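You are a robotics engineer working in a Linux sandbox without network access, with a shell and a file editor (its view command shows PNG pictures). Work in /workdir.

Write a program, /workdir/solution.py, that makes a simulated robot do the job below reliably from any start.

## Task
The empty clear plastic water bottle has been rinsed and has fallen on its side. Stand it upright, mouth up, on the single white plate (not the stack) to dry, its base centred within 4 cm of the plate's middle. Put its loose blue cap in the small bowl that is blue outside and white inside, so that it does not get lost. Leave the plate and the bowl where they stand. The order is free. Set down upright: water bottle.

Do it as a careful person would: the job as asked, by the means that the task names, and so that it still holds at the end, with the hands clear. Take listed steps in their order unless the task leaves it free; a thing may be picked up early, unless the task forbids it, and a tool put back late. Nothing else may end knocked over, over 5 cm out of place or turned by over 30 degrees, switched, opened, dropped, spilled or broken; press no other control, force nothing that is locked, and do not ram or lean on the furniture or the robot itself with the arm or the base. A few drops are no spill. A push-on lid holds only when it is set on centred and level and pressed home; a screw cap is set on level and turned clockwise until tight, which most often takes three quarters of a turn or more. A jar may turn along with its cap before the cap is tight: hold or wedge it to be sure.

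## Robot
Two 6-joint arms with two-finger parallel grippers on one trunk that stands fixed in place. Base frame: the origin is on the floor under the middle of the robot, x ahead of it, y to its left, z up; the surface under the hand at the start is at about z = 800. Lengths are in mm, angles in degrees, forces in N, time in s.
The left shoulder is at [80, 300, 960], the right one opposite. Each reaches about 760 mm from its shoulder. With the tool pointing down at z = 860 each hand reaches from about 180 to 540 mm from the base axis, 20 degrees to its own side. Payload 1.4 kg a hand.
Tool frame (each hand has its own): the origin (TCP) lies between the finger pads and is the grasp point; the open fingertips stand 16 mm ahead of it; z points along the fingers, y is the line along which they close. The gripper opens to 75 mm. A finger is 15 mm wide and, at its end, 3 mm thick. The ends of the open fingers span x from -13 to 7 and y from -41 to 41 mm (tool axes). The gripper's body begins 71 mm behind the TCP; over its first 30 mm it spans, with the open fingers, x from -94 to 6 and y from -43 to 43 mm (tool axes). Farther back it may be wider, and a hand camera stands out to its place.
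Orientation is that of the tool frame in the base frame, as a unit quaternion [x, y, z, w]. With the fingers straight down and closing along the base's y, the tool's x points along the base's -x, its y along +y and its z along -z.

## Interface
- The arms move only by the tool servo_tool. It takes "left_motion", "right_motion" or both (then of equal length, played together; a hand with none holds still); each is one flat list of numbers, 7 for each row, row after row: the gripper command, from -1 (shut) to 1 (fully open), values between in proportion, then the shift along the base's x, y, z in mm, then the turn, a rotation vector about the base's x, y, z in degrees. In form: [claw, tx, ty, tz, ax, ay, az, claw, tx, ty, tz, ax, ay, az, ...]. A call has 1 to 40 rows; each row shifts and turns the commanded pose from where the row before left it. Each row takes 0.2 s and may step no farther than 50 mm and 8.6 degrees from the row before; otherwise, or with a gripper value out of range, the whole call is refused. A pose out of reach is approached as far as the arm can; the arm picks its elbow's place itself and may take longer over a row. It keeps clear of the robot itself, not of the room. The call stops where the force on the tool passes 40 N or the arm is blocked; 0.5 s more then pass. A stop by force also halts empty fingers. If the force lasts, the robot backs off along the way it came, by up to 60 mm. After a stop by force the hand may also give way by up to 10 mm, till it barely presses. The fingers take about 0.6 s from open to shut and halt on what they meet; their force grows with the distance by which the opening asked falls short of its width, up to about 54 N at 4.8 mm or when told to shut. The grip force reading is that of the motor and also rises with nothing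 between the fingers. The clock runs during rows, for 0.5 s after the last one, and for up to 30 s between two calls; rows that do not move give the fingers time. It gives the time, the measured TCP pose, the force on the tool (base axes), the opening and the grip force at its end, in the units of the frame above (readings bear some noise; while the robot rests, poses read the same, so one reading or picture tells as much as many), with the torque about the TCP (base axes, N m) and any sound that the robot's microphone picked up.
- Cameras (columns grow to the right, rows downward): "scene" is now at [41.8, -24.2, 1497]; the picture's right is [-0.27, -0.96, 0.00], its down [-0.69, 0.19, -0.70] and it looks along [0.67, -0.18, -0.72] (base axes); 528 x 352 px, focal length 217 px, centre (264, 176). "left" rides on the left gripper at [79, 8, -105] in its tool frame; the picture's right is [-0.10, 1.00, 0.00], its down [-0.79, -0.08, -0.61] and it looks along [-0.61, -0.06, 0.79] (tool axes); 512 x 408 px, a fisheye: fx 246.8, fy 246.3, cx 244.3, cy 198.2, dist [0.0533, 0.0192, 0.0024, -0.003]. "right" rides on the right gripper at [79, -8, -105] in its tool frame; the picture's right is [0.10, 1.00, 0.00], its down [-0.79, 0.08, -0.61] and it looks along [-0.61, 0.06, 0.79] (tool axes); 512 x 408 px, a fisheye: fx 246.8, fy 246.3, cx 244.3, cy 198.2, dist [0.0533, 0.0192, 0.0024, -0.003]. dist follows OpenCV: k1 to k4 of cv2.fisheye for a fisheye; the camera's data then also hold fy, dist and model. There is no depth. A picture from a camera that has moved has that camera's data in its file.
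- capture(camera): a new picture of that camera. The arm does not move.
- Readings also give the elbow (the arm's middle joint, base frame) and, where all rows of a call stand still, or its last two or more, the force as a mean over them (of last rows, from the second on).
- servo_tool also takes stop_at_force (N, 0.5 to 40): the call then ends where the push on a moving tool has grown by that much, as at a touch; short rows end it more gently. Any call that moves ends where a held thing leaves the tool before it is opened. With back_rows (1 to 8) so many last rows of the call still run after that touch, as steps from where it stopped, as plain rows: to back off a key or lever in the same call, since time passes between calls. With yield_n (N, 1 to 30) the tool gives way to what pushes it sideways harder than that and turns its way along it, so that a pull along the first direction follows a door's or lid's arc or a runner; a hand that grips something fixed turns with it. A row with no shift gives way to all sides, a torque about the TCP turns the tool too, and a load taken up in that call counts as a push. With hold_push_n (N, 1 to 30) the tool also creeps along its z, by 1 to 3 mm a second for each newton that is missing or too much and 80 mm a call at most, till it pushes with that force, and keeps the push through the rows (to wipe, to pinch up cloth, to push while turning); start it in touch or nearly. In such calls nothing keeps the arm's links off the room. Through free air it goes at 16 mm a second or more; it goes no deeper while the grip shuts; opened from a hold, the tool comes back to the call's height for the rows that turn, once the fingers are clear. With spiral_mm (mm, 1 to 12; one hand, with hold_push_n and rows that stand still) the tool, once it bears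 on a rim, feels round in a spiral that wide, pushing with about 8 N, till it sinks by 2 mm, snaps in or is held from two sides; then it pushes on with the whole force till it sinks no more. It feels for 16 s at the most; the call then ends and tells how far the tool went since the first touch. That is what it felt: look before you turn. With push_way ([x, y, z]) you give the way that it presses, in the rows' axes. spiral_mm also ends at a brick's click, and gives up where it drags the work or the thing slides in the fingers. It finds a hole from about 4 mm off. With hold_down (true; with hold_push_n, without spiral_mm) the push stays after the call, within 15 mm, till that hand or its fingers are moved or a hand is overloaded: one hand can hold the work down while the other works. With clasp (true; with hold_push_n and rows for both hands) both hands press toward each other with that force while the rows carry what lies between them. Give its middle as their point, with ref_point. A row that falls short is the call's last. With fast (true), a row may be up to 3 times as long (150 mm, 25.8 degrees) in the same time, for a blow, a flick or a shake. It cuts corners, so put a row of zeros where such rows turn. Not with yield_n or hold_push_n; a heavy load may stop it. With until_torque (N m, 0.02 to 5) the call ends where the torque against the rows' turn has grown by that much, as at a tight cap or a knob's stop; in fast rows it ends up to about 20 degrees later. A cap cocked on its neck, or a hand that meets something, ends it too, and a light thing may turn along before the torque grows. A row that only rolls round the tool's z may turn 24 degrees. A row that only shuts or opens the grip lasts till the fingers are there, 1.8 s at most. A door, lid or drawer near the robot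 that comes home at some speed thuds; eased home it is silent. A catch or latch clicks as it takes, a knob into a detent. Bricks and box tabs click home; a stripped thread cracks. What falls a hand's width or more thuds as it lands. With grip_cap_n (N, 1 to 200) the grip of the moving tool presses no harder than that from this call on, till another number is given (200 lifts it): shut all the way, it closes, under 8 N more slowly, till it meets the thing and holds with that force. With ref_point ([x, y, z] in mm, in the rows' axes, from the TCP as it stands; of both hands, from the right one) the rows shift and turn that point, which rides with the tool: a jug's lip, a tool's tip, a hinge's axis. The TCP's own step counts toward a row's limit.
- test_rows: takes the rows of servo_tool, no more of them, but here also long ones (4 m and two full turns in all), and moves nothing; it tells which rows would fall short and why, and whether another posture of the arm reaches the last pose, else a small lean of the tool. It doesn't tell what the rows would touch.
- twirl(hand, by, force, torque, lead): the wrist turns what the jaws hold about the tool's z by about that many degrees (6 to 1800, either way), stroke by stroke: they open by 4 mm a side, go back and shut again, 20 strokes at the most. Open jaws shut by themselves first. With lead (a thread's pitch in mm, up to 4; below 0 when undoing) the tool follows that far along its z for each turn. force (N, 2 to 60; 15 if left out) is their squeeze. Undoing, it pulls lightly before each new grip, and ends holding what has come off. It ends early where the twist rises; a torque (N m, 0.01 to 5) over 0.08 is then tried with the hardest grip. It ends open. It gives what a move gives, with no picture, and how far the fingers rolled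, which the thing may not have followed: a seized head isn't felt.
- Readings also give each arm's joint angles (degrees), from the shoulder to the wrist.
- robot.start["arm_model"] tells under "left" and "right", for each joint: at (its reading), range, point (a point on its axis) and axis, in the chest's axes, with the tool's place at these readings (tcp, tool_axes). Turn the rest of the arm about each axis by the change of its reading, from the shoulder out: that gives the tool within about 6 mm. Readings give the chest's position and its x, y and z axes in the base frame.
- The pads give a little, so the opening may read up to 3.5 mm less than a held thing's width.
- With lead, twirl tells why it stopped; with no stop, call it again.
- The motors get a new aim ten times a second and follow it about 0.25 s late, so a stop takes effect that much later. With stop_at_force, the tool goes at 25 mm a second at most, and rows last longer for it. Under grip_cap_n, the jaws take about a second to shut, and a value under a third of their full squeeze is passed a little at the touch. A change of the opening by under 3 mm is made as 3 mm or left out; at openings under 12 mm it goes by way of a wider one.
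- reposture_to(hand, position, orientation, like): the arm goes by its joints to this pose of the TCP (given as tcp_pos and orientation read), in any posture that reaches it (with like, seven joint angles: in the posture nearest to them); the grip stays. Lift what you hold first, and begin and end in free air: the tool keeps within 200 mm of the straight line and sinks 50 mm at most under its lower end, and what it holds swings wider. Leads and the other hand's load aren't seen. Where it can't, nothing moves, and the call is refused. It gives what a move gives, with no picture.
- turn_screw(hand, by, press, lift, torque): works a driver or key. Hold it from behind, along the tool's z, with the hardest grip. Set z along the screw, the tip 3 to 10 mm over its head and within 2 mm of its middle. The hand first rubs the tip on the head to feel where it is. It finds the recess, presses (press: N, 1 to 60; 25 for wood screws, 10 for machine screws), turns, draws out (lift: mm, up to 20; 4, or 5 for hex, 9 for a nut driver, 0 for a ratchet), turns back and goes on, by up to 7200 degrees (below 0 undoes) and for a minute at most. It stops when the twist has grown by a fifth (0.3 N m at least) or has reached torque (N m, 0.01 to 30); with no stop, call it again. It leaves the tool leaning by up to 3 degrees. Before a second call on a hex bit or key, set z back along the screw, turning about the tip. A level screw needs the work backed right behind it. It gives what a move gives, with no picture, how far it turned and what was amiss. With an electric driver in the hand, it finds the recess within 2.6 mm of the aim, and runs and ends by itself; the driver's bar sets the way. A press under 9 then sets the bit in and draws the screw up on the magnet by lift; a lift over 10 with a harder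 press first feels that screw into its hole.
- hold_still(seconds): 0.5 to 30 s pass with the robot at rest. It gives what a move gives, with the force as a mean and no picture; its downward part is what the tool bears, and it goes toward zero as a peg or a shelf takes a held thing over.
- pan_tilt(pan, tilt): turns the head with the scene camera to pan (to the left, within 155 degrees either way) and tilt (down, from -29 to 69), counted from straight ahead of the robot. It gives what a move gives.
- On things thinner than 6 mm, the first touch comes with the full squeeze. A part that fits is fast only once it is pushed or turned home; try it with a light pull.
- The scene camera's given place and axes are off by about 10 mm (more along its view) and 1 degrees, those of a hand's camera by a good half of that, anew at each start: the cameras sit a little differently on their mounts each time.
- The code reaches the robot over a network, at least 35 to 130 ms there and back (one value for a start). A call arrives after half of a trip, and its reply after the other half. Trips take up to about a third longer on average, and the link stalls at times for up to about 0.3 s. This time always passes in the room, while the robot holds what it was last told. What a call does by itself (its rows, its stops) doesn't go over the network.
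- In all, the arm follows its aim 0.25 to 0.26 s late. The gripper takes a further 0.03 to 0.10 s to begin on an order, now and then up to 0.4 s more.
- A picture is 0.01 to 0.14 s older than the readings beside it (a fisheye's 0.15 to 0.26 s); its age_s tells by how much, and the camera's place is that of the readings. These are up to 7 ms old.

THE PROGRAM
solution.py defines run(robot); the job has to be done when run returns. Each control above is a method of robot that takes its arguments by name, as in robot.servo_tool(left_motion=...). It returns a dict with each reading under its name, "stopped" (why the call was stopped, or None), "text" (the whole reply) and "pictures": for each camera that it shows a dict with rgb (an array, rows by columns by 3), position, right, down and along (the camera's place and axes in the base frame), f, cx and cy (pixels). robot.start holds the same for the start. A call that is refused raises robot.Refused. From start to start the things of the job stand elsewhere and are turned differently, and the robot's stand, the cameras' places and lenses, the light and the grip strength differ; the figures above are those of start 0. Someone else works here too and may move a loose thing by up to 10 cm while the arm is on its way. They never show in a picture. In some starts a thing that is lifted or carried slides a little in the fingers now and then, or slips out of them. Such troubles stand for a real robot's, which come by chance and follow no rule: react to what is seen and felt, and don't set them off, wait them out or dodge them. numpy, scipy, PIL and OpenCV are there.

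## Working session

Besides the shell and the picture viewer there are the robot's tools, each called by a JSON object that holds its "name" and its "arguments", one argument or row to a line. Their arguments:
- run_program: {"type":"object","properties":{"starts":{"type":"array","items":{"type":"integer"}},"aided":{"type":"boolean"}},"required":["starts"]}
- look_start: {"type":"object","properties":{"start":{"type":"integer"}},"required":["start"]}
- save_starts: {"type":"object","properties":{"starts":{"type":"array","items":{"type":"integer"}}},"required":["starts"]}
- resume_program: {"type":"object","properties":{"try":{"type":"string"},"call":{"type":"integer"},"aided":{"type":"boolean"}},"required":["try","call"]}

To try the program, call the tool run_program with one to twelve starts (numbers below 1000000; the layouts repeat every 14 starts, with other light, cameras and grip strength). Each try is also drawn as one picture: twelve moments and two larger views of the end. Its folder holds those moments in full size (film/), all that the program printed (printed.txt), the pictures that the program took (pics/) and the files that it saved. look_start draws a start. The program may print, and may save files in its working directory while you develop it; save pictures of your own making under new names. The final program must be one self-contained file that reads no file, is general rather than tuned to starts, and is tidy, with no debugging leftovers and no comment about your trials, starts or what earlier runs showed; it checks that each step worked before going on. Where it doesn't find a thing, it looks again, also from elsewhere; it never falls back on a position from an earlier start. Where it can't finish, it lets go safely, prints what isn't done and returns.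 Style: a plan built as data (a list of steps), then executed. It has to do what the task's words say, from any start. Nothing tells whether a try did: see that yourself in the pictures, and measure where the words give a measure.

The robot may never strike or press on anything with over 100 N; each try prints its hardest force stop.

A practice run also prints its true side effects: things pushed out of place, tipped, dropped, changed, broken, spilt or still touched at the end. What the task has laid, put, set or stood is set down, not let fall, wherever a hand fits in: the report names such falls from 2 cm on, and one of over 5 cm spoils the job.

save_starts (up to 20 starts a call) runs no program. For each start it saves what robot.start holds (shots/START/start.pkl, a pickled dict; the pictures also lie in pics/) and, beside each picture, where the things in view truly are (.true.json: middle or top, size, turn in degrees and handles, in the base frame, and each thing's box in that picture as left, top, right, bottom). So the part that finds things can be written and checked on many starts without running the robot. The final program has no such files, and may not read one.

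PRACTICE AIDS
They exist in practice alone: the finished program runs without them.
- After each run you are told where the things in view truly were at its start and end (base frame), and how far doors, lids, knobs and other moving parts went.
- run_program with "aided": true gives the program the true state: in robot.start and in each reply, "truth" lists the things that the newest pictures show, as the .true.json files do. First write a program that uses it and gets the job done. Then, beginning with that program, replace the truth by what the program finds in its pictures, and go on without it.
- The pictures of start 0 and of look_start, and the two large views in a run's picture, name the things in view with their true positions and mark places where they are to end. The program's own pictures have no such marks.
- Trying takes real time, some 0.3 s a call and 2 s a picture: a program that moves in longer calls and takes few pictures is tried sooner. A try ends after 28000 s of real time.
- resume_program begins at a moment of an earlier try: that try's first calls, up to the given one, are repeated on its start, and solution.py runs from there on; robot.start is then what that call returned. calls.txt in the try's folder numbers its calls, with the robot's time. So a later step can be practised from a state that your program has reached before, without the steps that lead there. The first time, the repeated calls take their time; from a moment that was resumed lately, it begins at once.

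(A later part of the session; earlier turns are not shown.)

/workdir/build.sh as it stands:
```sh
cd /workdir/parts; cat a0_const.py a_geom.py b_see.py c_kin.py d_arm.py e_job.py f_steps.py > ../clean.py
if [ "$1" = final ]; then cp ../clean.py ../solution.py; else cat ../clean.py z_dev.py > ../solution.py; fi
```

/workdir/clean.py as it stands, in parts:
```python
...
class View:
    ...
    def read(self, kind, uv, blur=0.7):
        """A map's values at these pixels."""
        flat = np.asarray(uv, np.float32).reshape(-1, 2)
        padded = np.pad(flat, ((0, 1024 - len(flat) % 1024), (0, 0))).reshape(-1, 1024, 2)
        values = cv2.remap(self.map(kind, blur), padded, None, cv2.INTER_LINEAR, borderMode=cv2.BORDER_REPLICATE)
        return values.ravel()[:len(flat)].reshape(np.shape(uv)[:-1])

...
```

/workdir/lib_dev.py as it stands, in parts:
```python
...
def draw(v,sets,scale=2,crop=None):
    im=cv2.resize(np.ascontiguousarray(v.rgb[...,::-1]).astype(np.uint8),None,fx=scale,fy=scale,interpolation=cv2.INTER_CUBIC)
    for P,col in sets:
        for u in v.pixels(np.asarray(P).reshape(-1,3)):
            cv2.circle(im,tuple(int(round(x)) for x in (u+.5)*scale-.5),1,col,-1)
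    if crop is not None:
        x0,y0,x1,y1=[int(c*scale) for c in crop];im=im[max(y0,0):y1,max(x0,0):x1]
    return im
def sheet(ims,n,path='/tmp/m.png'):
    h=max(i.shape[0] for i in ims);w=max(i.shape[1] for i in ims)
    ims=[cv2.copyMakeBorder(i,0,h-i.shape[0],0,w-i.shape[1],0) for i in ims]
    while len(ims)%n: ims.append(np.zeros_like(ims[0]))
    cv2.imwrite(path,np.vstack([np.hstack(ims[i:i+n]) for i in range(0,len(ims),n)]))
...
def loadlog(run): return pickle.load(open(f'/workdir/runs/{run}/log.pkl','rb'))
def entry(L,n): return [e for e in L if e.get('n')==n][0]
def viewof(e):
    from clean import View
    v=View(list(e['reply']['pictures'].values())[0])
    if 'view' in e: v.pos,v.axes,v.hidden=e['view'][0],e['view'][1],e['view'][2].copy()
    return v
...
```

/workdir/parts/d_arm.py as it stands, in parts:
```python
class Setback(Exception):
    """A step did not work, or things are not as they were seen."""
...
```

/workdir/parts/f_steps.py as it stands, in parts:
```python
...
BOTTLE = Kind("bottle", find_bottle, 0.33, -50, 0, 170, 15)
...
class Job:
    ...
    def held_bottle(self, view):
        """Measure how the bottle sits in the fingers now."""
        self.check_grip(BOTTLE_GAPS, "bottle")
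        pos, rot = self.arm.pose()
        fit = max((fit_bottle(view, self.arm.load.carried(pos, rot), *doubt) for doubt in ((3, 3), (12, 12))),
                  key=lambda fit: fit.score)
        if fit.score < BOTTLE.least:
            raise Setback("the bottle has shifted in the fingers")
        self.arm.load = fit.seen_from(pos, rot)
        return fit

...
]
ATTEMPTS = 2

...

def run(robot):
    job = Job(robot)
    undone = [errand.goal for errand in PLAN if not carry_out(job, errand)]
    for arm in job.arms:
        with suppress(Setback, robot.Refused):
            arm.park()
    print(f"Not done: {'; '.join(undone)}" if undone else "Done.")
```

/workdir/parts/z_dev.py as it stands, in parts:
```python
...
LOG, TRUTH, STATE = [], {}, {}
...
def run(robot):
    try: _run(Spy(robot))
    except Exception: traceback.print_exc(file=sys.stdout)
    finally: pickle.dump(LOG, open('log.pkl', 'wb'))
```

View /tmp/m.png

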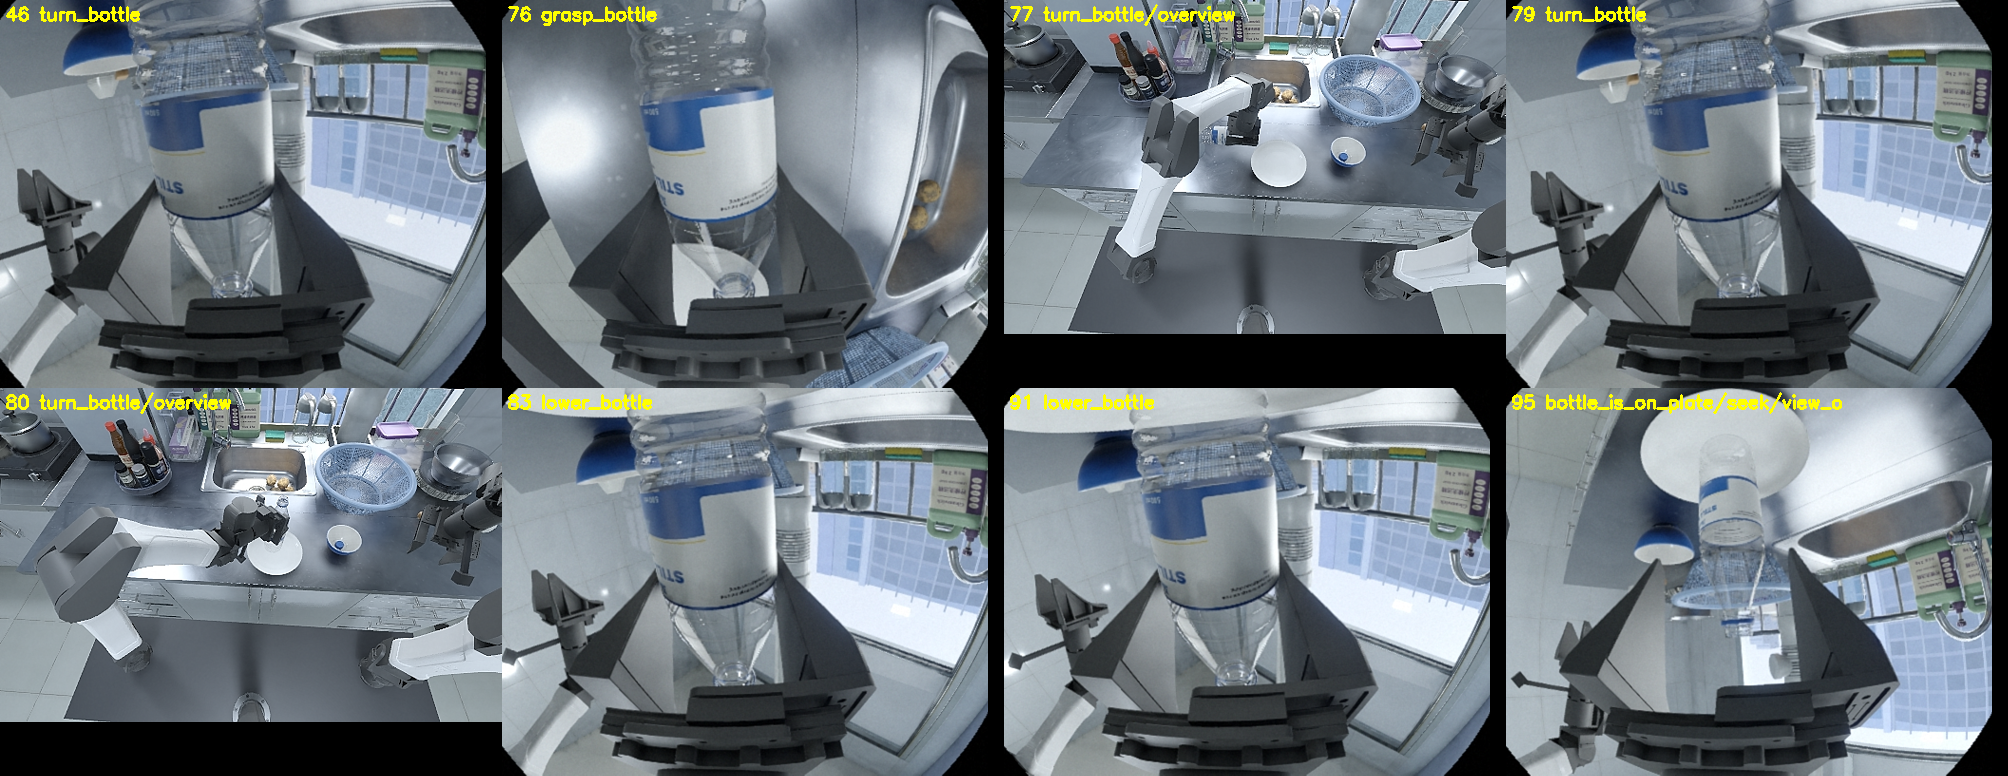

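```bash
cd /workdir; python - <<'E'
p='/workdir/parts/f_steps.py';s=open(p).read()
s=s.replace('''        if fit.score < BOTTLE.least:
            raise Setback("the bottle has shifted''','''        if fit.score < 0.15:
            raise Setback("the bottle has shifted''')
open(p,'w').write(s)
p='/workdir/parts/z_dev.py';s=open(p).read()
s=s.replace("    finally: pickle.dump(LOG, open('log.pkl', 'wb'))","""    finally:
        pickle.dump(LOG, open('log.pkl', 'wb')); sys.stdout = real; open('trace.txt', 'w').write(buf.getvalue())
        print('\\n'.join(l[:200] for l in buf.getvalue().split('\\n') if any(w in l for w in ('Setback', 'STOP', '!!', 'Done', 'Not done', 'Error', 'sound', 'File'))))""")
s=s.replace("def run(robot):\n","def run(robot):\n    import io\n    real, buf = sys.stdout, io.StringIO(); sys.stdout = buf\n")
open(p,'w').write(s)
E
sed -i 's/^ATTEMPTS = 2/ATTEMPTS = 3/' parts/f_steps.py; sh build.sh
```

```text
(no output)
```

{"name": "run_program", "arguments": {
  "starts": [0,1,2,4,5,6],
  "aided": true
}}

```text
start 0: the program ran to its end; ended at 144 s after 85 calls; force stops 0; side effects: none; picture: runs/008_start0/film.png
truly, at the start (base frame, mm): water bottle middle [530.0, 135.0, 837.0], turned -111.0 degrees; side plate middle [489.0, -22.0, 810.0], turned 6.0 degrees; lid middle [450.0, -200.0, 806.0], turned -90.0 degrees; rice bowl middle [455.0, -305.0, 829.0], turned -83.0 degrees; sink stopper middle [530.0, 280.0, 813.0], turned 0.0 degrees; top left unit drawer middle [499.0, 605.0, 689.0], slid to 0.0 (shut 0.0, open 273.0); sesame oil bottle middle [766.0, 491.0, 870.0], turned -30.0 degrees; bottle cap middle [766.0, 491.0, 917.0], turned -30.0 degrees; blue colander middle [801.0, -396.0, 860.0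], turned -90.0 degrees; top right unit drawer middle [499.0, -675.0, 688.0], slid to 0.0 (shut 0.0, open 273.0); vinegar bottle middle [821.0, 449.0, 880.0], turned -20.0 degrees
truly, at the end (base frame, mm): water bottle middle [478.0, -17.0, 913.0], turned -52.0 degrees; side plate middle [489.0, -22.0, 810.0], turned 6.0 degrees; lid middle [450.0, -200.0, 806.0], turned -90.0 degrees; rice bowl middle [455.0, -305.0, 829.0], turned -83.0 degrees; sink stopper middle [530.0, 280.0, 813.0], turned 0.0 degrees; top left unit drawer middle [499.0, 605.0, 689.0], slid to 0.0 (shut 0.0, open 273.0); top right unit drawer middle [499.0, -675.0, 688.0], slid to 0.0 (shut 0.0, open 273.0)
truly, parts that move: top left unit drawer slides from 0 (shut) to 273 (open) mm: 0 at the start, 0 to 0 on the way, 0 at the end; top right unit drawer slides from 0 (shut) to 273 (open) mm: 0 at the start, 0 to 0 on the way, 0 at the end; right sink cupboard door turns from 0 (shut) to 108 (open) degrees: 0 at the start, 0 to 0 on the way, 0 at the end; left sink cupboard door turns from 0 (shut) to 108 (open) degrees: 0 at the start, 0 to 0 on the way, 0 at the end
Setback while trying to put the cap in the bowl: the cap is no longer where it was
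Setback while trying to put the cap in the bowl: the cap is no longer where it was
Setback while trying to put the cap in the bowl: the cap is no longer where it was
Not done: put the cap in the bowl

start 1: the program ran to its end; ended at 141 s after 80 calls; force stops 0; side effects: none; picture: runs/008_start1/film.png
truly, at the start (base frame, mm): water bottle middle [535.0, 103.0, 843.0], turned 141.0 degrees; side plate middle [538.0, 46.0, 810.0], turned 144.0 degrees; lid middle [450.0, -200.0, 806.0], turned -90.0 degrees; rice bowl middle [481.0, -373.0, 829.0], turned -103.0 degrees; sink stopper middle [530.0, 280.0, 813.0], turned 0.0 degrees; top left unit drawer middle [499.0, 605.0, 689.0], slid to 0.0 (shut 0.0, open 273.0); sesame oil bottle middle [766.0, 491.0, 870.0], turned -30.0 degrees; bottle cap middle [766.0, 491.0, 917.0], turned -30.0 degrees; blue colander middle [801.0, -396.0, 860.0], turned -90.0 degrees; top right unit drawer middle [499.0, -675.0, 688.0], slid to 0.0 (shut 0.0, open 273.0); vinegar bottle middle [821.0, 449.0, 880.0], turned -20.0 degrees
truly, at the end (base frame, mm): water bottle middle [533.0, 49.0, 913.0], turned -70.0 degrees; side plate middle [538.0, 46.0, 810.0], turned 144.0 degrees; lid middle [480.0, -375.0, 814.0], turned -109.0 degrees; rice bowl middle [481.0, -373.0, 829.0], turned -103.0 degrees; sink stopper middle [530.0, 280.0, 813.0], turned 0.0 degrees; top left unit drawer middle [499.0, 605.0, 689.0], slid to 0.0 (shut 0.0, open 273.0); top right unit drawer middle [499.0, -675.0, 688.0], slid to 0.0 (shut 0.0, open 273.0); bottle cap middle [766.0, 491.0, 917.0], turned -30.0 degrees
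truly, parts that move: top left unit drawer slides from 0 (shut) to 273 (open) mm: 0 at the start, 0 to 0 on the way, 0 at the end; top right unit drawer slides from 0 (shut) to 273 (open) mm: 0 at the start, 0 to 0 on the way, 0 at the end; right sink cupboard door turns from 0 (shut) to 108 (open) degrees: 0 at the start, 0 to 0 on the way, 0 at the end; second right unit drawer slides from 0 (shut) to 273 (open) mm: 0 at the start, 0 to 0 on the way, 0 at the end; left sink cupboard door turns from 0 (shut) to 108 (open) degrees: 0 at the start, 0 to 0 on the way, 0 at the end
Setback while trying to stand the bottle on the plate: the bottle is no longer where it was
Done.

start 2: the program ran to its end; ended at 101 s after 65 calls; force stops 0; side effects: none; picture: runs/008_start2/film.png
truly, at the start (base frame, mm): water bottle middle [580.0, 96.0, 841.0], turned -164.0 degrees; side plate middle [601.0, -49.0, 810.0], turned -46.0 degrees; lid middle [500.0, -250.0, 806.0], turned -90.0 degrees; rice bowl middle [528.0, -425.0, 829.0], turned -19.0 degrees; sink stopper middle [580.0, 230.0, 813.0], turned 0.0 degrees; top left unit drawer middle [549.0, 555.0, 689.0], slid to 0.0 (shut 0.0, open 273.0); sesame oil bottle middle [816.0, 441.0, 870.0], turned -30.0 degrees; bottle cap middle [816.0, 441.0, 917.0], turned -30.0 degrees; second left unit drawer middle [549.0, 555.0, 555.0], slid to 0.0 (shut 0.0, open 273.0)
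truly, at the end (base frame, mm): water bottle middle [599.0, -52.0, 913.0], turned -66.0 degrees; side plate middle [601.0, -49.0, 810.0], turned -47.0 degrees; lid middle [524.0, -426.0, 814.0], turned -113.0 degrees; rice bowl middle [528.0, -425.0, 829.0], turned -19.0 degrees; sink stopper middle [580.0, 230.0, 813.0], turned 0.0 degrees; top left unit drawer middle [549.0, 555.0, 689.0], slid to 0.0 (shut 0.0, open 273.0)
truly, parts that move: top left unit drawer slides from 0 (shut) to 273 (open) mm: 0 at the start, 0 to 0 on the way, 0 at the end; second left unit drawer slides from 0 (shut) to 273 (open) mm: 0 at the start, 0 to 0 on the way, 0 at the end; top right unit drawer slides from 0 (shut) to 273 (open) mm: 0 at the start, 0 to 0 on the way, 0 at the end; right sink cupboard door turns from 0 (shut) to 108 (open) degrees: 0 at the start, 0 to 0 on the way, 0 at the end; second right unit drawer slides from 0 (shut) to 273 (open) mm: 0 at the start, 0 to 0 on the way, 0 at the end; left sink cupboard door turns from 0 (shut) to 108 (open) degrees: 0 at the start, 0 to 0 on the way, 0 at the end
Done.

start 4: the program ran to its end; ended at 100 s after 65 calls; force stops 0; side effects: none; picture: runs/008_start4/film.png
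truly, at the start (base frame, mm): water bottle middle [530.0, 186.0, 840.0], turned -97.0 degrees; side plate middle [489.0, 40.0, 810.0], turned -84.0 degrees; lid middle [450.0, -150.0, 806.0], turned -90.0 degrees; rice bowl middle [508.0, -336.0, 829.0], turned -169.0 degrees; sink stopper middle [530.0, 330.0, 813.0], turned 0.0 degrees; top right unit drawer middle [499.0, -625.0, 688.0], slid to 0.0 (shut 0.0, open 273.0); blue colander middle [801.0, -346.0, 860.0], turned -90.0 degrees; top left unit drawer middle [499.0, 655.0, 689.0], slid to 0.0 (shut 0.0, open 273.0); nail brush middle [680.0, -620.0, 817.0], turned -75.0 degrees; sesame oil bottle middle [766.0, 541.0, 870.0], turned -30.0 degrees; bottle cap middle [766.0, 541.0, 917.0], turned -30.0 degrees
truly, at the end (base frame, mm): water bottle middle [486.0, 42.0, 913.0], turned -43.0 degrees; side plate middle [489.0, 40.0, 810.0], turned -84.0 degrees; lid middle [505.0, -335.0, 814.0], turned -113.0 degrees; rice bowl middle [508.0, -336.0, 829.0], turned -169.0 degrees; sink stopper middle [530.0, 330.0, 813.0], turned 0.0 degrees; top right unit drawer middle [499.0, -625.0, 688.0], slid to 0.0 (shut 0.0, open 273.0); top left unit drawer middle [499.0, 655.0, 689.0], slid to 0.0 (shut 0.0, open 273.0); nail brush middle [680.0, -620.0, 817.0], turned -75.0 degrees
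truly, parts that move: top right unit drawer slides from 0 (shut) to 273 (open) mm: 0 at the start, 0 to 0 on the way, 0 at the end; top left unit drawer slides from 0 (shut) to 273 (open) mm: 0 at the start, 0 to 0 on the way, 0 at the end; right sink cupboard door turns from 0 (shut) to 108 (open) degrees: 0 at the start, 0 to 0 on the way, 0 at the end; second right unit drawer slides from 0 (shut) to 273 (open) mm: 0 at the start, 0 to 0 on the way, 0 at the end; left sink cupboard door turns from 0 (shut) to 108 (open) degrees: 0 at the start, 0 to 0 on the way, 0 at the end
Done.

start 5: the program ran to its end; ended at 102 s after 66 calls; force stops 0; side effects: none; picture: runs/008_start5/film.png
truly, at the start (base frame, mm): water bottle middle [538.0, 197.0, 844.0], turned -166.0 degrees; side plate middle [544.0, 57.0, 810.0], turned -160.0 degrees; lid middle [450.0, -150.0, 806.0], turned -90.0 degrees; rice bowl middle [493.0, -263.0, 829.0], turned -22.0 degrees; sink stopper middle [530.0, 330.0, 813.0], turned 0.0 degrees; top right unit drawer middle [499.0, -625.0, 688.0], slid to 0.0 (shut 0.0, open 273.0); blue colander middle [801.0, -346.0, 860.0], turned -90.0 degrees; top left unit drawer middle [499.0, 655.0, 689.0], slid to 0.0 (shut 0.0, open 273.0); nail brush middle [680.0, -620.0, 817.0], turned -75.0 degrees; sesame oil bottle middle [766.0, 541.0, 870.0], turned -30.0 degrees; bottle cap middle [766.0, 541.0, 917.0], turned -30.0 degrees
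truly, at the end (base frame, mm): water bottle middle [544.0, 50.0, 913.0], turned -45.0 degrees; side plate middle [544.0, 57.0, 810.0], turned -160.0 degrees; lid middle [491.0, -262.0, 814.0], turned -96.0 degrees; rice bowl middle [493.0, -263.0, 829.0], turned -22.0 degrees; sink stopper middle [530.0, 330.0, 813.0], turned 0.0 degrees; top right unit drawer middle [499.0, -625.0, 688.0], slid to 0.0 (shut 0.0, open 273.0); top left unit drawer middle [499.0, 655.0, 689.0], slid to 0.0 (shut 0.0, open 273.0); nail brush middle [680.0, -620.0, 817.0], turned -75.0 degrees
truly, parts that move: top right unit drawer slides from 0 (shut) to 273 (open) mm: 0 at the start, 0 to 0 on the way, 0 at the end; top left unit drawer slides from 0 (shut) to 273 (open) mm: 0 at the start, 0 to 0 on the way, 0 at the end; right sink cupboard door turns from 0 (shut) to 108 (open) degrees: 0 at the start, 0 to 0 on the way, 0 at the end; left sink cupboard door turns from 0 (shut) to 108 (open) degrees: 0 at the start, 0 to 0 on the way, 0 at the end
Done.

start 6: the program ran to its end; ended at 105 s after 65 calls; force stops 0; side effects: none; picture: runs/008_start6/film.png
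truly, at the start (base frame, mm): water bottle middle [535.0, 132.0, 834.0], turned 176.0 degrees; side plate middle [537.0, -56.0, 810.0], turned -94.0 degrees; lid middle [450.0, -200.0, 806.0], turned -90.0 degrees; rice bowl middle [550.0, -270.0, 829.0], turned -90.0 degrees; sink stopper middle [530.0, 280.0, 813.0], turned 0.0 degrees; top left unit drawer middle [499.0, 605.0, 689.0], slid to 0.0 (shut 0.0, open 273.0); sesame oil bottle middle [766.0, 491.0, 870.0], turned -30.0 degrees; bottle cap middle [766.0, 491.0, 917.0], turned -30.0 degrees; blue colander middle [801.0, -396.0, 860.0], turned -90.0 degrees; top right unit drawer middle [499.0, -675.0, 688.0], slid to 0.0 (shut 0.0, open 273.0); vinegar bottle middle [821.0, 449.0, 880.0], turned -20.0 degrees
truly, at the end (base frame, mm): water bottle middle [540.0, -63.0, 913.0], turned -64.0 degrees; side plate middle [537.0, -56.0, 810.0], turned -94.0 degrees; lid middle [550.0, -272.0, 814.0], turned -103.0 degrees; rice bowl middle [550.0, -270.0, 829.0], turned -90.0 degrees; sink stopper middle [530.0, 280.0, 813.0], turned 0.0 degrees; top left unit drawer middle [499.0, 605.0, 689.0], slid to 0.0 (shut 0.0, open 273.0); top right unit drawer middle [499.0, -675.0, 688.0], slid to 0.0 (shut 0.0, open 273.0); bottle cap middle [766.0, 491.0, 917.0], turned -30.0 degrees
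truly, parts that move: top left unit drawer slides from 0 (shut) to 273 (open) mm: 0 at the start, 0 to 0 on the way, 0 at the end; top right unit drawer slides from 0 (shut) to 273 (open) mm: 0 at the start, 0 to 0 on the way, 0 at the end; right sink cupboard door turns from 0 (shut) to 108 (open) degrees: 0 at the start, 0 to 0 on the way, 0 at the end; left sink cupboard door turns from 0 (shut) to 108 (open) degrees: 0 at the start, 0 to 0 on the way, 0 at the end
Done.
```

```bash
cd /workdir; sed -n 1,24p runs/008_start0/trace.txt | cut -c1-220; echo; grep -n -B14 -A3 "raised" runs/008_start1/trace.txt | cut -c1-200; for s in 0 1 2 4 5 6; do echo "== $s"; grep -E "sight|track|held|touched" runs/008_start$s/trace.txt | cut -c1-170; done
```

```text
1 t2 left travel [ 330.  435. 1000.] err [-1.7 -2.  -3.7] 0.1deg slack 13 lean 15 gap 74.9
2 t5 right travel [ 330. -435. 1000.] err [-1.3  1.  -1.8] 0.4deg slack 13 lean 15 gap 74.9
     hint plate 0.61 at [463. -37. 818.] err [-25.9 -15.2  -0.7]  | plate 0.31 at [ 554. -356.  821.] err [  65.5 -334.     1.8]  | plate 0.31 at [ 583. -372.  818.] err [  94.3 -350.3   -0.9] 
     hint bowl 0.79 at [ 436. -316.  857.] err [-19.4 -10.7   0. ]  | bowl 0.79 at [ 432. -314.  862.] err [-22.8  -8.8   4.8]  | bowl 0.25 at [ 652. -622.  859.] err [ 197.  -316.8    2. ] 
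     hint bottle 0.44 at [506. 121. 833.] err [-23.8 -13.8  -3.9] tilt 91.4/89 hd -88 | bottle 0.27 at [505. 119. 838.] err [-24.9 -15.9   0.9] tilt 95.2/89 hd -71 | bottle 0.19 at [ 418. -302.  837.] err [-111.6 -436.8 
     hint cap 0.81 at [ 429. -213.  805.] err [-21.1 -13.   -0.7]  | cap 0.42 at [ 413. -293.  805.] err [-37.5 -93.2  -0.6]  | cap 0.40 at [ 397. -327.  806.] err [ -52.8 -126.6   -0.3] 
5 t11 right travel [ 417. -315.  955.] err [-3.9  0.3  0. ] 0.6deg slack 15 lean 10 gap 74.9
6   look cap_is_in_bowl/seek/view_of skew [-1.3 -2.4 -2.8]
     sight bowl 0.61 at [ 456. -302.  852.] err [ 0.7  3.1 -4.9] 
7 t13 right travel [ 406. -218.  938.] err [ 1.5 -1.1  1.5] 0.3deg slack 16 lean 10 gap 74.9
8   look find_cap/seek/view_of skew [-2.7 -1.7 -2.8]
     sight cap 0.74 at [ 447. -198.  799.] err [-2.6  1.8 -6.7] 
     sight plate 0.85 at [482. -25. 821.] err [-7.4 -2.7  2.2] 
9 grip 54.0 -> 54.0 0.0
10 t19 right travel [ 445. -221.  875.] err [-0.  -1.2  0.9] 0.3deg slack 27 lean 15 gap 54.0
11   look grasp_cap skew [ 3.3 -2.1 -3. ]
     track cap 0.64 at [ 451. -183.  779.] err [  1.5  17.1 -26.6] 
14 t24 right slide [ 450. -194.  812.] err [-0.8 -3.1  2.7] 0.8deg slack 29 lean 15 gap 54.0
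15   look grasp_cap skew [ 2.7 -2.6 -2.8]
  15 track raised the cap is no longer where it was
Setback while trying to put the cap in the bowl: the cap is no longer where it was
17 t28 right slide [ 449. -215.  883.] err [-0.6  0.4 -0.4] 0.5deg slack 15 lean 15 gap 54.0
18 grip 75.0 -> 74.9 0.1
19 t34 right travel [ 330. -435. 1000.] err [ 0.1 -0.4  1.1] 0.3deg slack 10 lean 15 gap 74.9

41-34   look bottle_is_on_plate/seek/view_of skew [-0.4  5.1  0.6]
42-     sight plate 0.60 at [544.  15. 807.] err [  5.9 -30.8 -12. ] 
43-35 t58 left travel [505. 138. 993.] err [-1.7 -0.5 -4. ] 0.5deg slack 6 lean 15 gap 75.0
44-36   look find_bottle/seek/view_of skew [-1.3  3.1  0.7]
45-     sight bottle 0.55 at [541. 100. 848.] err [ 6.4 -3.1  4.7] tilt 102.7/103 hd -91
46-37 t64 left travel [ 330.  435. 1000.] err [-0.2  0.2 -0.6] 0.1deg slack 17 lean 15 gap 75.0
47-38 t69 right travel [516.  37. 936.] err [-0.3 -1.3  0.6] 0.4deg slack 30 lean 35 gap 74.6
48-39   look grasp_bottle skew [ 0.7  0.6 -1.1]
49-     track bottle 0.65 at [534. 109. 842.] err [-1.1  6.  -1. ] tilt 105.3/103 hd -91
50-40 t72 right slide [520.  72. 886.] err [-0.3  0.1  0.3] 0.2deg slack 28 lean 38 gap 74.6
51-41   look grasp_bottle skew [ 0.5  0.5 -1. ]
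52-     track bottle 0.49 at [533. 110. 844.] err [-1.7  6.6  0.5] tilt 104.2/103 hd -91
53-42 t74 right slide [532. 102. 846.] err [-0.3 -0.2  0.3] 0.3deg slack 13 lean 37 gap 74.6
54-43   look grasp_bottle skew [ 0.4  0.1 -1.5]
55:  43 track raised the bottle is no longer where it was
56-Setback while trying to stand the bottle on the plate: the bottle is no longer where it was
57-44 t77 right slide [516.  63. 902.] err [ 0.7  1.1 -7. ] 0.6deg slack 29 lean 37 gap 74.6
58-45 grip 75.0 -> 74.6 0.0
== 0
     sight bowl 0.61 at [ 456. -302.  852.] err [ 0.7  3.1 -4.9] 
     sight cap 0.74 at [ 447. -198.  799.] err [-2.6  1.8 -6.7] 
     sight plate 0.85 at [482. -25. 821.] err [-7.4 -2.7  2.2] 
     track cap 0.64 at [ 451. -183.  779.] err [  1.5  17.1 -26.6] 
  15 track raised the cap is no longer where it was
     sight bowl 0.62 at [ 458. -302.  854.] err [ 2.7  2.5 -3. ] 
     sight cap 0.74 at [ 453. -200.  801.] err [ 3.1 -0.2 -4.7] 
     sight plate 0.85 at [487. -26. 822.] err [-1.6 -3.7  2.5] 
     track cap 0.68 at [ 450. -184.  781.] err [ -0.1  16.4 -24.9] 
  32 track raised the cap is no longer where it was
     sight bowl 0.61 at [ 455. -307.  851.] err [-0.4 -1.9 -6.2] 
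     sight cap 0.72 at [ 452. -198.  800.] err [ 2.3  1.7 -5.6] 
     sight plate 0.86 at [486. -25. 823.] err [-3.  -2.8  3.6] 
     track cap 0.68 at [ 450. -190.  787.] err [ -0.2  10.2 -19.3] 
  46 track raised the cap is no longer where it was
     sight plate 0.60 at [488. -22. 819.] err [-1.1  0.2  0.4] 
     sight bottle 0.57 at [530. 138. 834.] err [-0.2  2.5 -2.8] tilt 87.9/89 hd -90
     track bottle 0.82 at [530. 139. 836.] err [-0.4  4.2 -0.6] tilt 88.5/89 hd -90
     track bottle 0.81 at [528. 142. 837.] err [-1.8  6.8 -0.3] tilt 89.0/89 hd -90
     track bottle 0.72 at [529. 141. 836.] err [-0.5  5.8 -1.1] tilt 88.6/89 hd -91
     held bottle 0.45 at [529. 139. 887.] err [ 2.   2.9 -3.6] tilt 86.2/89 hd -87 grip [-4.7  1.3  5.6] slant [  3.8 -14.1]
     held bottle 0.23 at [493. -31. 965.] err [ 12.7 -12.7  -2.8] tilt 6.8/5 hd -101 grip [-7.2 -3.9 17.2] slant [ -1.4 -10.9]
     held bottle 0.23 at [488. -23. 932.] err [ 13.5 -11.2  -1.1] tilt 0.6/2 hd 114 grip [-7.6 -4.2 17.1] slant [ -1.2 -11.4]
79 touched [967.2, 932.1, 932.1, 932.1, 927.0, 923.0, 919.6, 916.2, 912.4, 912.5, 912.4, 912.7]
     held bottle 0.28 at [490. -24. 912.] err [ 13.8 -11.4  -1.7] tilt 0.6/3 hd -165 grip [-6.8 -4.2 17.1] slant [-1.7 -9.3]
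     sight plate 0.60 at [489. -23. 819.] err [ 0.1 -0.9  0.2] 
== 1
     sight bowl 0.68 at [ 484. -373.  855.] err [ 3.3  0.4 -1.9] 
     sight cap 0.78 at [ 451. -198.  802.] err [ 1.1  1.6 -4.4] 
     sight plate 0.77 at [534.  41. 826.] err [-4.  -4.9  6.6] 
     track cap 0.73 at [ 452. -201.  803.] err [ 1.9 -1.2 -3.1] 
     track cap 0.68 at [ 452. -200.  804.] err [ 2.3  0.2 -2.1] 
     track cap 0.59 at [ 451. -197.  804.] err [ 1.1  2.6 -1.6] 
     sight bowl 0.59 at [ 484. -375.  856.] err [ 3.4 -2.1 -1.2] 
     track bowl 0.72 at [ 484. -376.  856.] err [ 3.4 -3.1 -0.5] 
     sight bowl 0.65 at [ 483. -370.  854.] err [ 1.5  2.7 -2.8] 
     sight plate 0.60 at [544.  15. 807.] err [  5.9 -30.8 -12. ] 
     sight bottle 0.55 at [541. 100. 848.] err [ 6.4 -3.1  4.7] tilt 102.7/103 hd -91
     track bottle 0.65 at [534. 109. 842.] err [-1.1  6.  -1. ] tilt 105.3/103 hd -91
     track bottle 0.49 at [533. 110. 844.] err [-1.7  6.6  0.5] tilt 104.2/103 hd -91
  43 track raised the bottle is no longer where it was
     sight plate 0.66 at [531.  38. 832.] err [-7.1 -8.5 13.3] 
     sight bottle 0.55 at [544.  97. 848.] err [10.9 -4.5  6.3] tilt 102.7/103 hd -92
     track bottle 0.73 at [530.  91. 843.] err [ -2.9 -11.    1.4] tilt 101.8/103 hd -92
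     track bottle 0.73 at [530.  94. 843.] err [-2.9 -7.9  1.1] tilt 102.4/103 hd -92
     track bottle 0.62 at [530.  94. 843.] err [-3.4 -7.7  1.2] tilt 104.6/103 hd -88
     held bottle 0.38 at [530.  96. 896.] err [ 1.3 -8.3 -6. ] tilt 103.8/103 hd -92 grip [-1.4  0.6  7.6] slant [ -1.  -11.2]
     held bottle 0.29 at [532.  33. 964.] err [  1.2 -13.8  20.2] tilt 2.2/2 hd -13 grip [-1.7 -1.8 12.2] slant [ -1.5 -10.7]
     held bottle 0.34 at [523.  45. 936.] err [-8.3 -5.3 22.7] tilt 6.6/2 hd 129 grip [-1.4 -1.3  0.3] slant [ -0.1 -16.4]
     held bottle 0.38 at [531.  37. 937.] err [-7.5 -8.2 22.6] tilt 1.6/4 hd 128 grip [-1.7 -1.1 -0. ] slant [ -0.1 -16.6]
74 touched [969.7, 969.7, 969.7, 938.8, 938.8, 938.8, 939.5, 939.5, 939.5, 939.1, 938.7, 939.5]
     held bottle 0.39 at [532.  36. 937.] err [-7.7 -9.  22.9] tilt 1.8/4 hd 142 grip [-2.  -1.1 -0.1] slant [ -0.1 -16.9]
     sight plate 0.67 at [533.  35. 831.] err [ -5.2 -10.9  11.8] 
== 2
     sight bowl 0.79 at [ 531. -424.  858.] err [2.8 0.9 0.7] 
     sight cap 0.73 at [ 503. -249.  803.] err [ 2.6  0.7 -2.7] 
     sight plate 0.85 at [599. -53. 824.] err [-1.6 -3.8  4.9] 
     track cap 0.67 at [ 502. -248.  803.] err [ 1.6  2.  -3.1] 
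     track cap 0.56 at [ 502. -248.  805.] err [ 1.9  2.  -1.5] 
     track cap 0.46 at [ 502. -249.  805.] err [ 2.2  1.  -1.3] 
     sight bowl 0.72 at [ 530. -427.  859.] err [ 1.5 -2.4  1.6] 
     track bowl 0.78 at [ 530. -428.  858.] err [ 2. -3.  1.] 
     sight bowl 0.81 at [ 530. -428.  857.] err [ 1.9 -2.9 -0.3] 
     sight plate 0.71 at [599. -53. 825.] err [-2.2 -3.8  5.9] 
     sight bottle 0.44 at [581.  97. 842.] err [0.8 0.7 1.5] tilt 86.7/87 hd -90
     track bottle 0.64 at [577.  95. 842.] err [-3.3 -0.5  1.3] tilt 86.9/87 hd -91
     track bottle 0.68 at [578.  99. 844.] err [-1.6  2.6  2.6] tilt 87.3/87 hd -90
     track bottle 0.63 at [580.  98. 843.] err [-0.3  1.9  2.2] tilt 86.7/87 hd -91
     held bottle 0.47 at [577. 100. 903.] err [-0.2 -0.4  0.4] tilt 86.2/87 hd -92 grip [-0.7  0.9  4.9] slant [ -0.6 -12.5]
     held bottle 0.50 at [597. -54. 966.] err [-2.  -5.6  4.3] tilt 1.9/3 hd -31 grip [ 0.6 -1.2  4.8] slant [ -0.3 -12.5]
     held bottle 0.40 at [598. -54. 934.] err [-0.5 -3.   5. ] tilt 0.2/1 hd 128 grip [-0.2 -1.5  5.1] slant [ -1.  -12.9]
58 touched [972.5, 972.5, 939.4, 939.4, 939.4, 935.3, 930.0, 926.0, 923.8, 923.5, 923.4, 923.8]
     held bottle 0.38 at [601. -55. 918.] err [-0.3 -2.9  4.9] tilt 1.3/1 hd -7 grip [ 0.4 -0.9  5. ] slant [ -0.9 -10.9]
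     sight plate 0.62 at [594. -53. 821.] err [-6.7 -4.4  2.3] 
== 4
     sight bowl 0.71 at [ 511. -336.  855.] err [ 3.5  0.3 -2. ] 
     sight cap 0.74 at [ 450. -149.  803.] err [-0.   1.3 -3.5] 
     sight plate 0.92 at [487.  38. 821.] err [-2.4 -1.7  1.5] 
     track cap 0.69 at [ 449. -148.  804.] err [-0.8  2.2 -1.6] 
     track cap 0.64 at [ 449. -148.  804.] err [-0.5  2.4 -2.1] 
     track cap 0.56 at [ 449. -147.  804.] err [-0.7  2.5 -1.5] 
     sight bowl 0.60 at [ 511. -337.  855.] err [ 2.9 -0.9 -1.9] 
     track bowl 0.77 at [ 512. -338.  857.] err [ 4.  -1.7  0.3] 
     sight bowl 0.70 at [ 512. -335.  855.] err [ 4.   1.1 -2.1] 
     sight plate 0.73 at [492.  40. 820.] err [ 3.3 -0.3  1.4] 
     sight bottle 0.74 at [527. 190. 836.] err [-3.4  4.1 -4.5] tilt 87.4/88 hd -90
     track bottle 0.89 at [534. 186. 839.] err [ 3.8 -0.2 -1.4] tilt 87.2/88 hd -90
     track bottle 0.88 at [535. 188. 839.] err [ 5.   1.7 -0.6] tilt 87.4/88 hd -90
     track bottle 0.71 at [534. 187. 839.] err [ 3.7  1.4 -1.2] tilt 88.2/88 hd -91
     held bottle 0.50 at [532. 187. 891.] err [ 2.2  0.2 -0.7] tilt 88.3/88 hd -92 grip [-1.8 -0.7  5.6] slant [ -1.5 -11.6]
     held bottle 0.48 at [493.  39. 966.] err [ 5.5 -3.9 -2.2] tilt 0.8/1 hd -129 grip [-3.4 -0.7  7. ] slant [ -1.1 -11.9]
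     held bottle 0.48 at [492.  39. 932.] err [ 4.7 -4.6 -3.6] tilt 0.9/1 hd -55 grip [-2.6 -1.1  6.4] slant [ -1.1 -11.1]
59 touched [968.5, 935.7, 935.7, 935.7, 930.4, 926.8, 922.6, 919.1, 915.0, 913.1, 912.6, 913.2]
     held bottle 0.43 at [493.  39. 911.] err [ 5.2 -4.5 -2.4] tilt 0.5/1 hd 99 grip [-3.3 -0.7  6.8] slant [ -0.4 -11.1]
     sight plate 0.66 at [491.  40. 820.] err [ 1.6 -0.3  0.6] 
== 5
     sight bowl 0.74 at [ 493. -263.  856.] err [-0.3 -0.2 -1.4] 
     sight cap 0.66 at [ 453. -150.  800.] err [ 3.2 -0.4 -5.7] 
     sight plate 0.89 at [543.  52. 822.] err [-1.1 -5.   3.1] 
     track cap 0.64 at [ 452. -151.  800.] err [ 1.7 -0.8 -6.3] 
     track cap 0.56 at [ 452. -149.  802.] err [ 1.9  1.4 -4.3] 
     track cap 0.51 at [ 452. -149.  802.] err [ 1.8  0.8 -3.8] 
     sight bowl 0.58 at [ 495. -263.  855.] err [ 1.6  0.5 -2.1] 
     track bowl 0.70 at [ 496. -263.  856.] err [ 2.8 -0.1 -1.1] 
     sight bowl 0.72 at [ 495. -263.  856.] err [ 1.9  0.5 -1.5] 
     sight plate 0.65 at [546.  52. 821.] err [ 2.4 -4.5  1.9] 
     sight bottle 0.65 at [540. 203. 842.] err [ 1.5  5.9 -2.5] tilt 86.2/86 hd -91
     track bottle 0.82 at [543. 192. 844.] err [ 4.5 -4.6  0.4] tilt 84.9/86 hd -92
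     track bottle 0.82 at [542. 194. 845.] err [ 4.2 -3.   0.6] tilt 85.6/86 hd -92
     track bottle 0.70 at [542. 195. 844.] err [ 4.  -2.  -0.4] tilt 85.3/86 hd -92
     held bottle 0.43 at [539. 196. 896.] err [ 2.6 -1.6 -0.6] tilt 86.0/86 hd -93 grip [ 0.9 -2.1  3.6] slant [ -0.8 -11.7]
     held bottle 0.53 at [543.  53. 964.] err [ 1.4 -4.7  2.9] tilt 1.4/2 hd -110 grip [ 2.4 -3.3  1.3] slant [ -1.3 -12.1]
     held bottle 0.59 at [546.  53. 934.] err [ 2.5 -2.3  3.3] tilt 0.8/2 hd 40 grip [ 2.2 -2.5  1.8] slant [ -0.7 -12. ]
60 touched [971.0, 971.0, 941.3, 941.3, 941.3, 936.6, 932.3, 928.1, 924.0, 923.7, 923.3, 923.7]
     held bottle 0.55 at [549.  52. 917.] err [ 2.6 -2.2  3.1] tilt 1.2/2 hd 138 grip [ 1.9 -2.8  1.4] slant [ -1.2 -12.1]
     sight plate 0.58 at [545.  54. 821.] err [ 1.  -3.5  1.8] 
== 6
     sight bowl 0.72 at [ 551. -266.  856.] err [ 0.9  3.5 -1.4] 
     sight cap 0.75 at [ 452. -198.  804.] err [ 2.4  1.6 -2.2] 
     sight plate 0.66 at [539. -54. 819.] err [ 1.9  2.3 -0.4] 
     track cap 0.71 at [ 453. -199.  802.] err [ 3.   1.4 -3.5] 
     track cap 0.67 at [ 453. -198.  804.] err [ 2.6  1.7 -2.3] 
     track cap 0.61 at [ 452. -198.  804.] err [ 2.4  2.4 -2.1] 
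     sight bowl 0.64 at [ 553. -270.  856.] err [ 3.1 -0.2 -0.8] 
     track bowl 0.76 at [ 553. -270.  856.] err [ 3.   0.3 -0.5] 
     sight bowl 0.72 at [ 553. -269.  857.] err [3.3 0.7 0. ] 
     sight plate 0.76 at [530. -63. 832.] err [-6.6 -7.  12.6] 
     sight bottle 0.62 at [537. 132. 839.] err [1.7 0.4 4.8] tilt 90.5/91 hd -91
     track bottle 0.89 at [536. 127. 839.] err [ 1.4 -4.7  5.3] tilt 91.2/91 hd -90
     track bottle 0.89 at [532. 127. 839.] err [-3.2 -5.4  4.5] tilt 90.5/91 hd -91
     track bottle 0.75 at [531. 127. 838.] err [-3.6 -5.2  3.6] tilt 91.5/91 hd -90
     held bottle 0.47 at [528. 128. 890.] err [-5.3 -6.1  4.2] tilt 92.1/91 hd -91 grip [ 0.1 -2.6  4.6] slant [ -1.6 -11.9]
     held bottle 0.38 at [530. -62. 965.] err [-11.7  -6.9  17.6] tilt 2.2/1 hd -98 grip [ 0.4 -2.7  5.3] slant [ -1.4 -11.2]
     held bottle 0.47 at [529. -64. 932.] err [-11.1  -5.1  17.1] tilt 1.5/2 hd -84 grip [ 1.6 -3.5  5. ] slant [ -2.3 -10.1]
58 touched [895.0, 895.0, 895.0, 970.6, 970.6, 970.6, 939.0, 939.0, 939.0, 937.4, 937.2, 937.9]
     held bottle 0.42 at [531. -65. 932.] err [-11.   -4.7  18.8] tilt 0.4/2 hd 34 grip [ 0.6 -2.7  5.3] slant [ -1.3 -10.7]
     sight plate 0.64 at [532. -65. 834.] err [-5.  -8.5 15.1] 
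```

```bash
cd /workdir; cat > /tmp/v.py <<'E'
import sys;sys.path.insert(0,'/workdir')
from lib_dev import *
ims=[]
for a in sys.argv[2:]:
    run,ns=a.split(':');L=loadlog(run)
    for k in ns.split(','):
        if k.isdigit(): es=[entry(L,int(k))]
        else: es=[e for e in L[1:] if e['name']=='capture' and k in e['tag']]
        for e in es:
            im=draw(viewof(e),[],0.95);cv2.putText(im,f"{run[4:]} {e['n']} {e['tag'][:22]}",(5,20),0,0.6,(0,255,255),2);ims.append(im)
sheet(ims,int(sys.argv[1]))
E
grep -n "look lower_bottle\|look turn" runs/008_start{0,1,6}/trace.txt | cut -c1-90; python /tmp/v.py 4 008_start0:8,11,15,turn_bottle 008_start1:34,39,43,turn_bottle
```

```text
runs/008_start0/trace.txt:93:67   look turn_bottle skew [-0.6 -0.3  2.8]
runs/008_start0/trace.txt:96:71   look lower_bottle skew [-1.4 -0.2  2.6]
runs/008_start0/trace.txt:99:80   look lower_bottle skew [-1.  -0.7  3. ]
runs/008_start1/trace.txt:84:64   look turn_bottle skew [-0.8  4.1  1. ]
runs/008_start1/trace.txt:87:68   look lower_bottle skew [0.3 3.8 0.8]
runs/008_start1/trace.txt:90:71   look lower_bottle skew [0.3 4.3 0.6]
runs/008_start1/trace.txt:93:75   look lower_bottle skew [-0.1  4.   0.7]
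runs/008_start6/trace.txt:60:51   look turn_bottle skew [-0.9  3.6  2.9]
runs/008_start6/trace.txt:63:55   look lower_bottle skew [-0.9  3.5  2.7]
runs/008_start6/trace.txt:66:59   look lower_bottle skew [-0.1  4.1  2.4]
```

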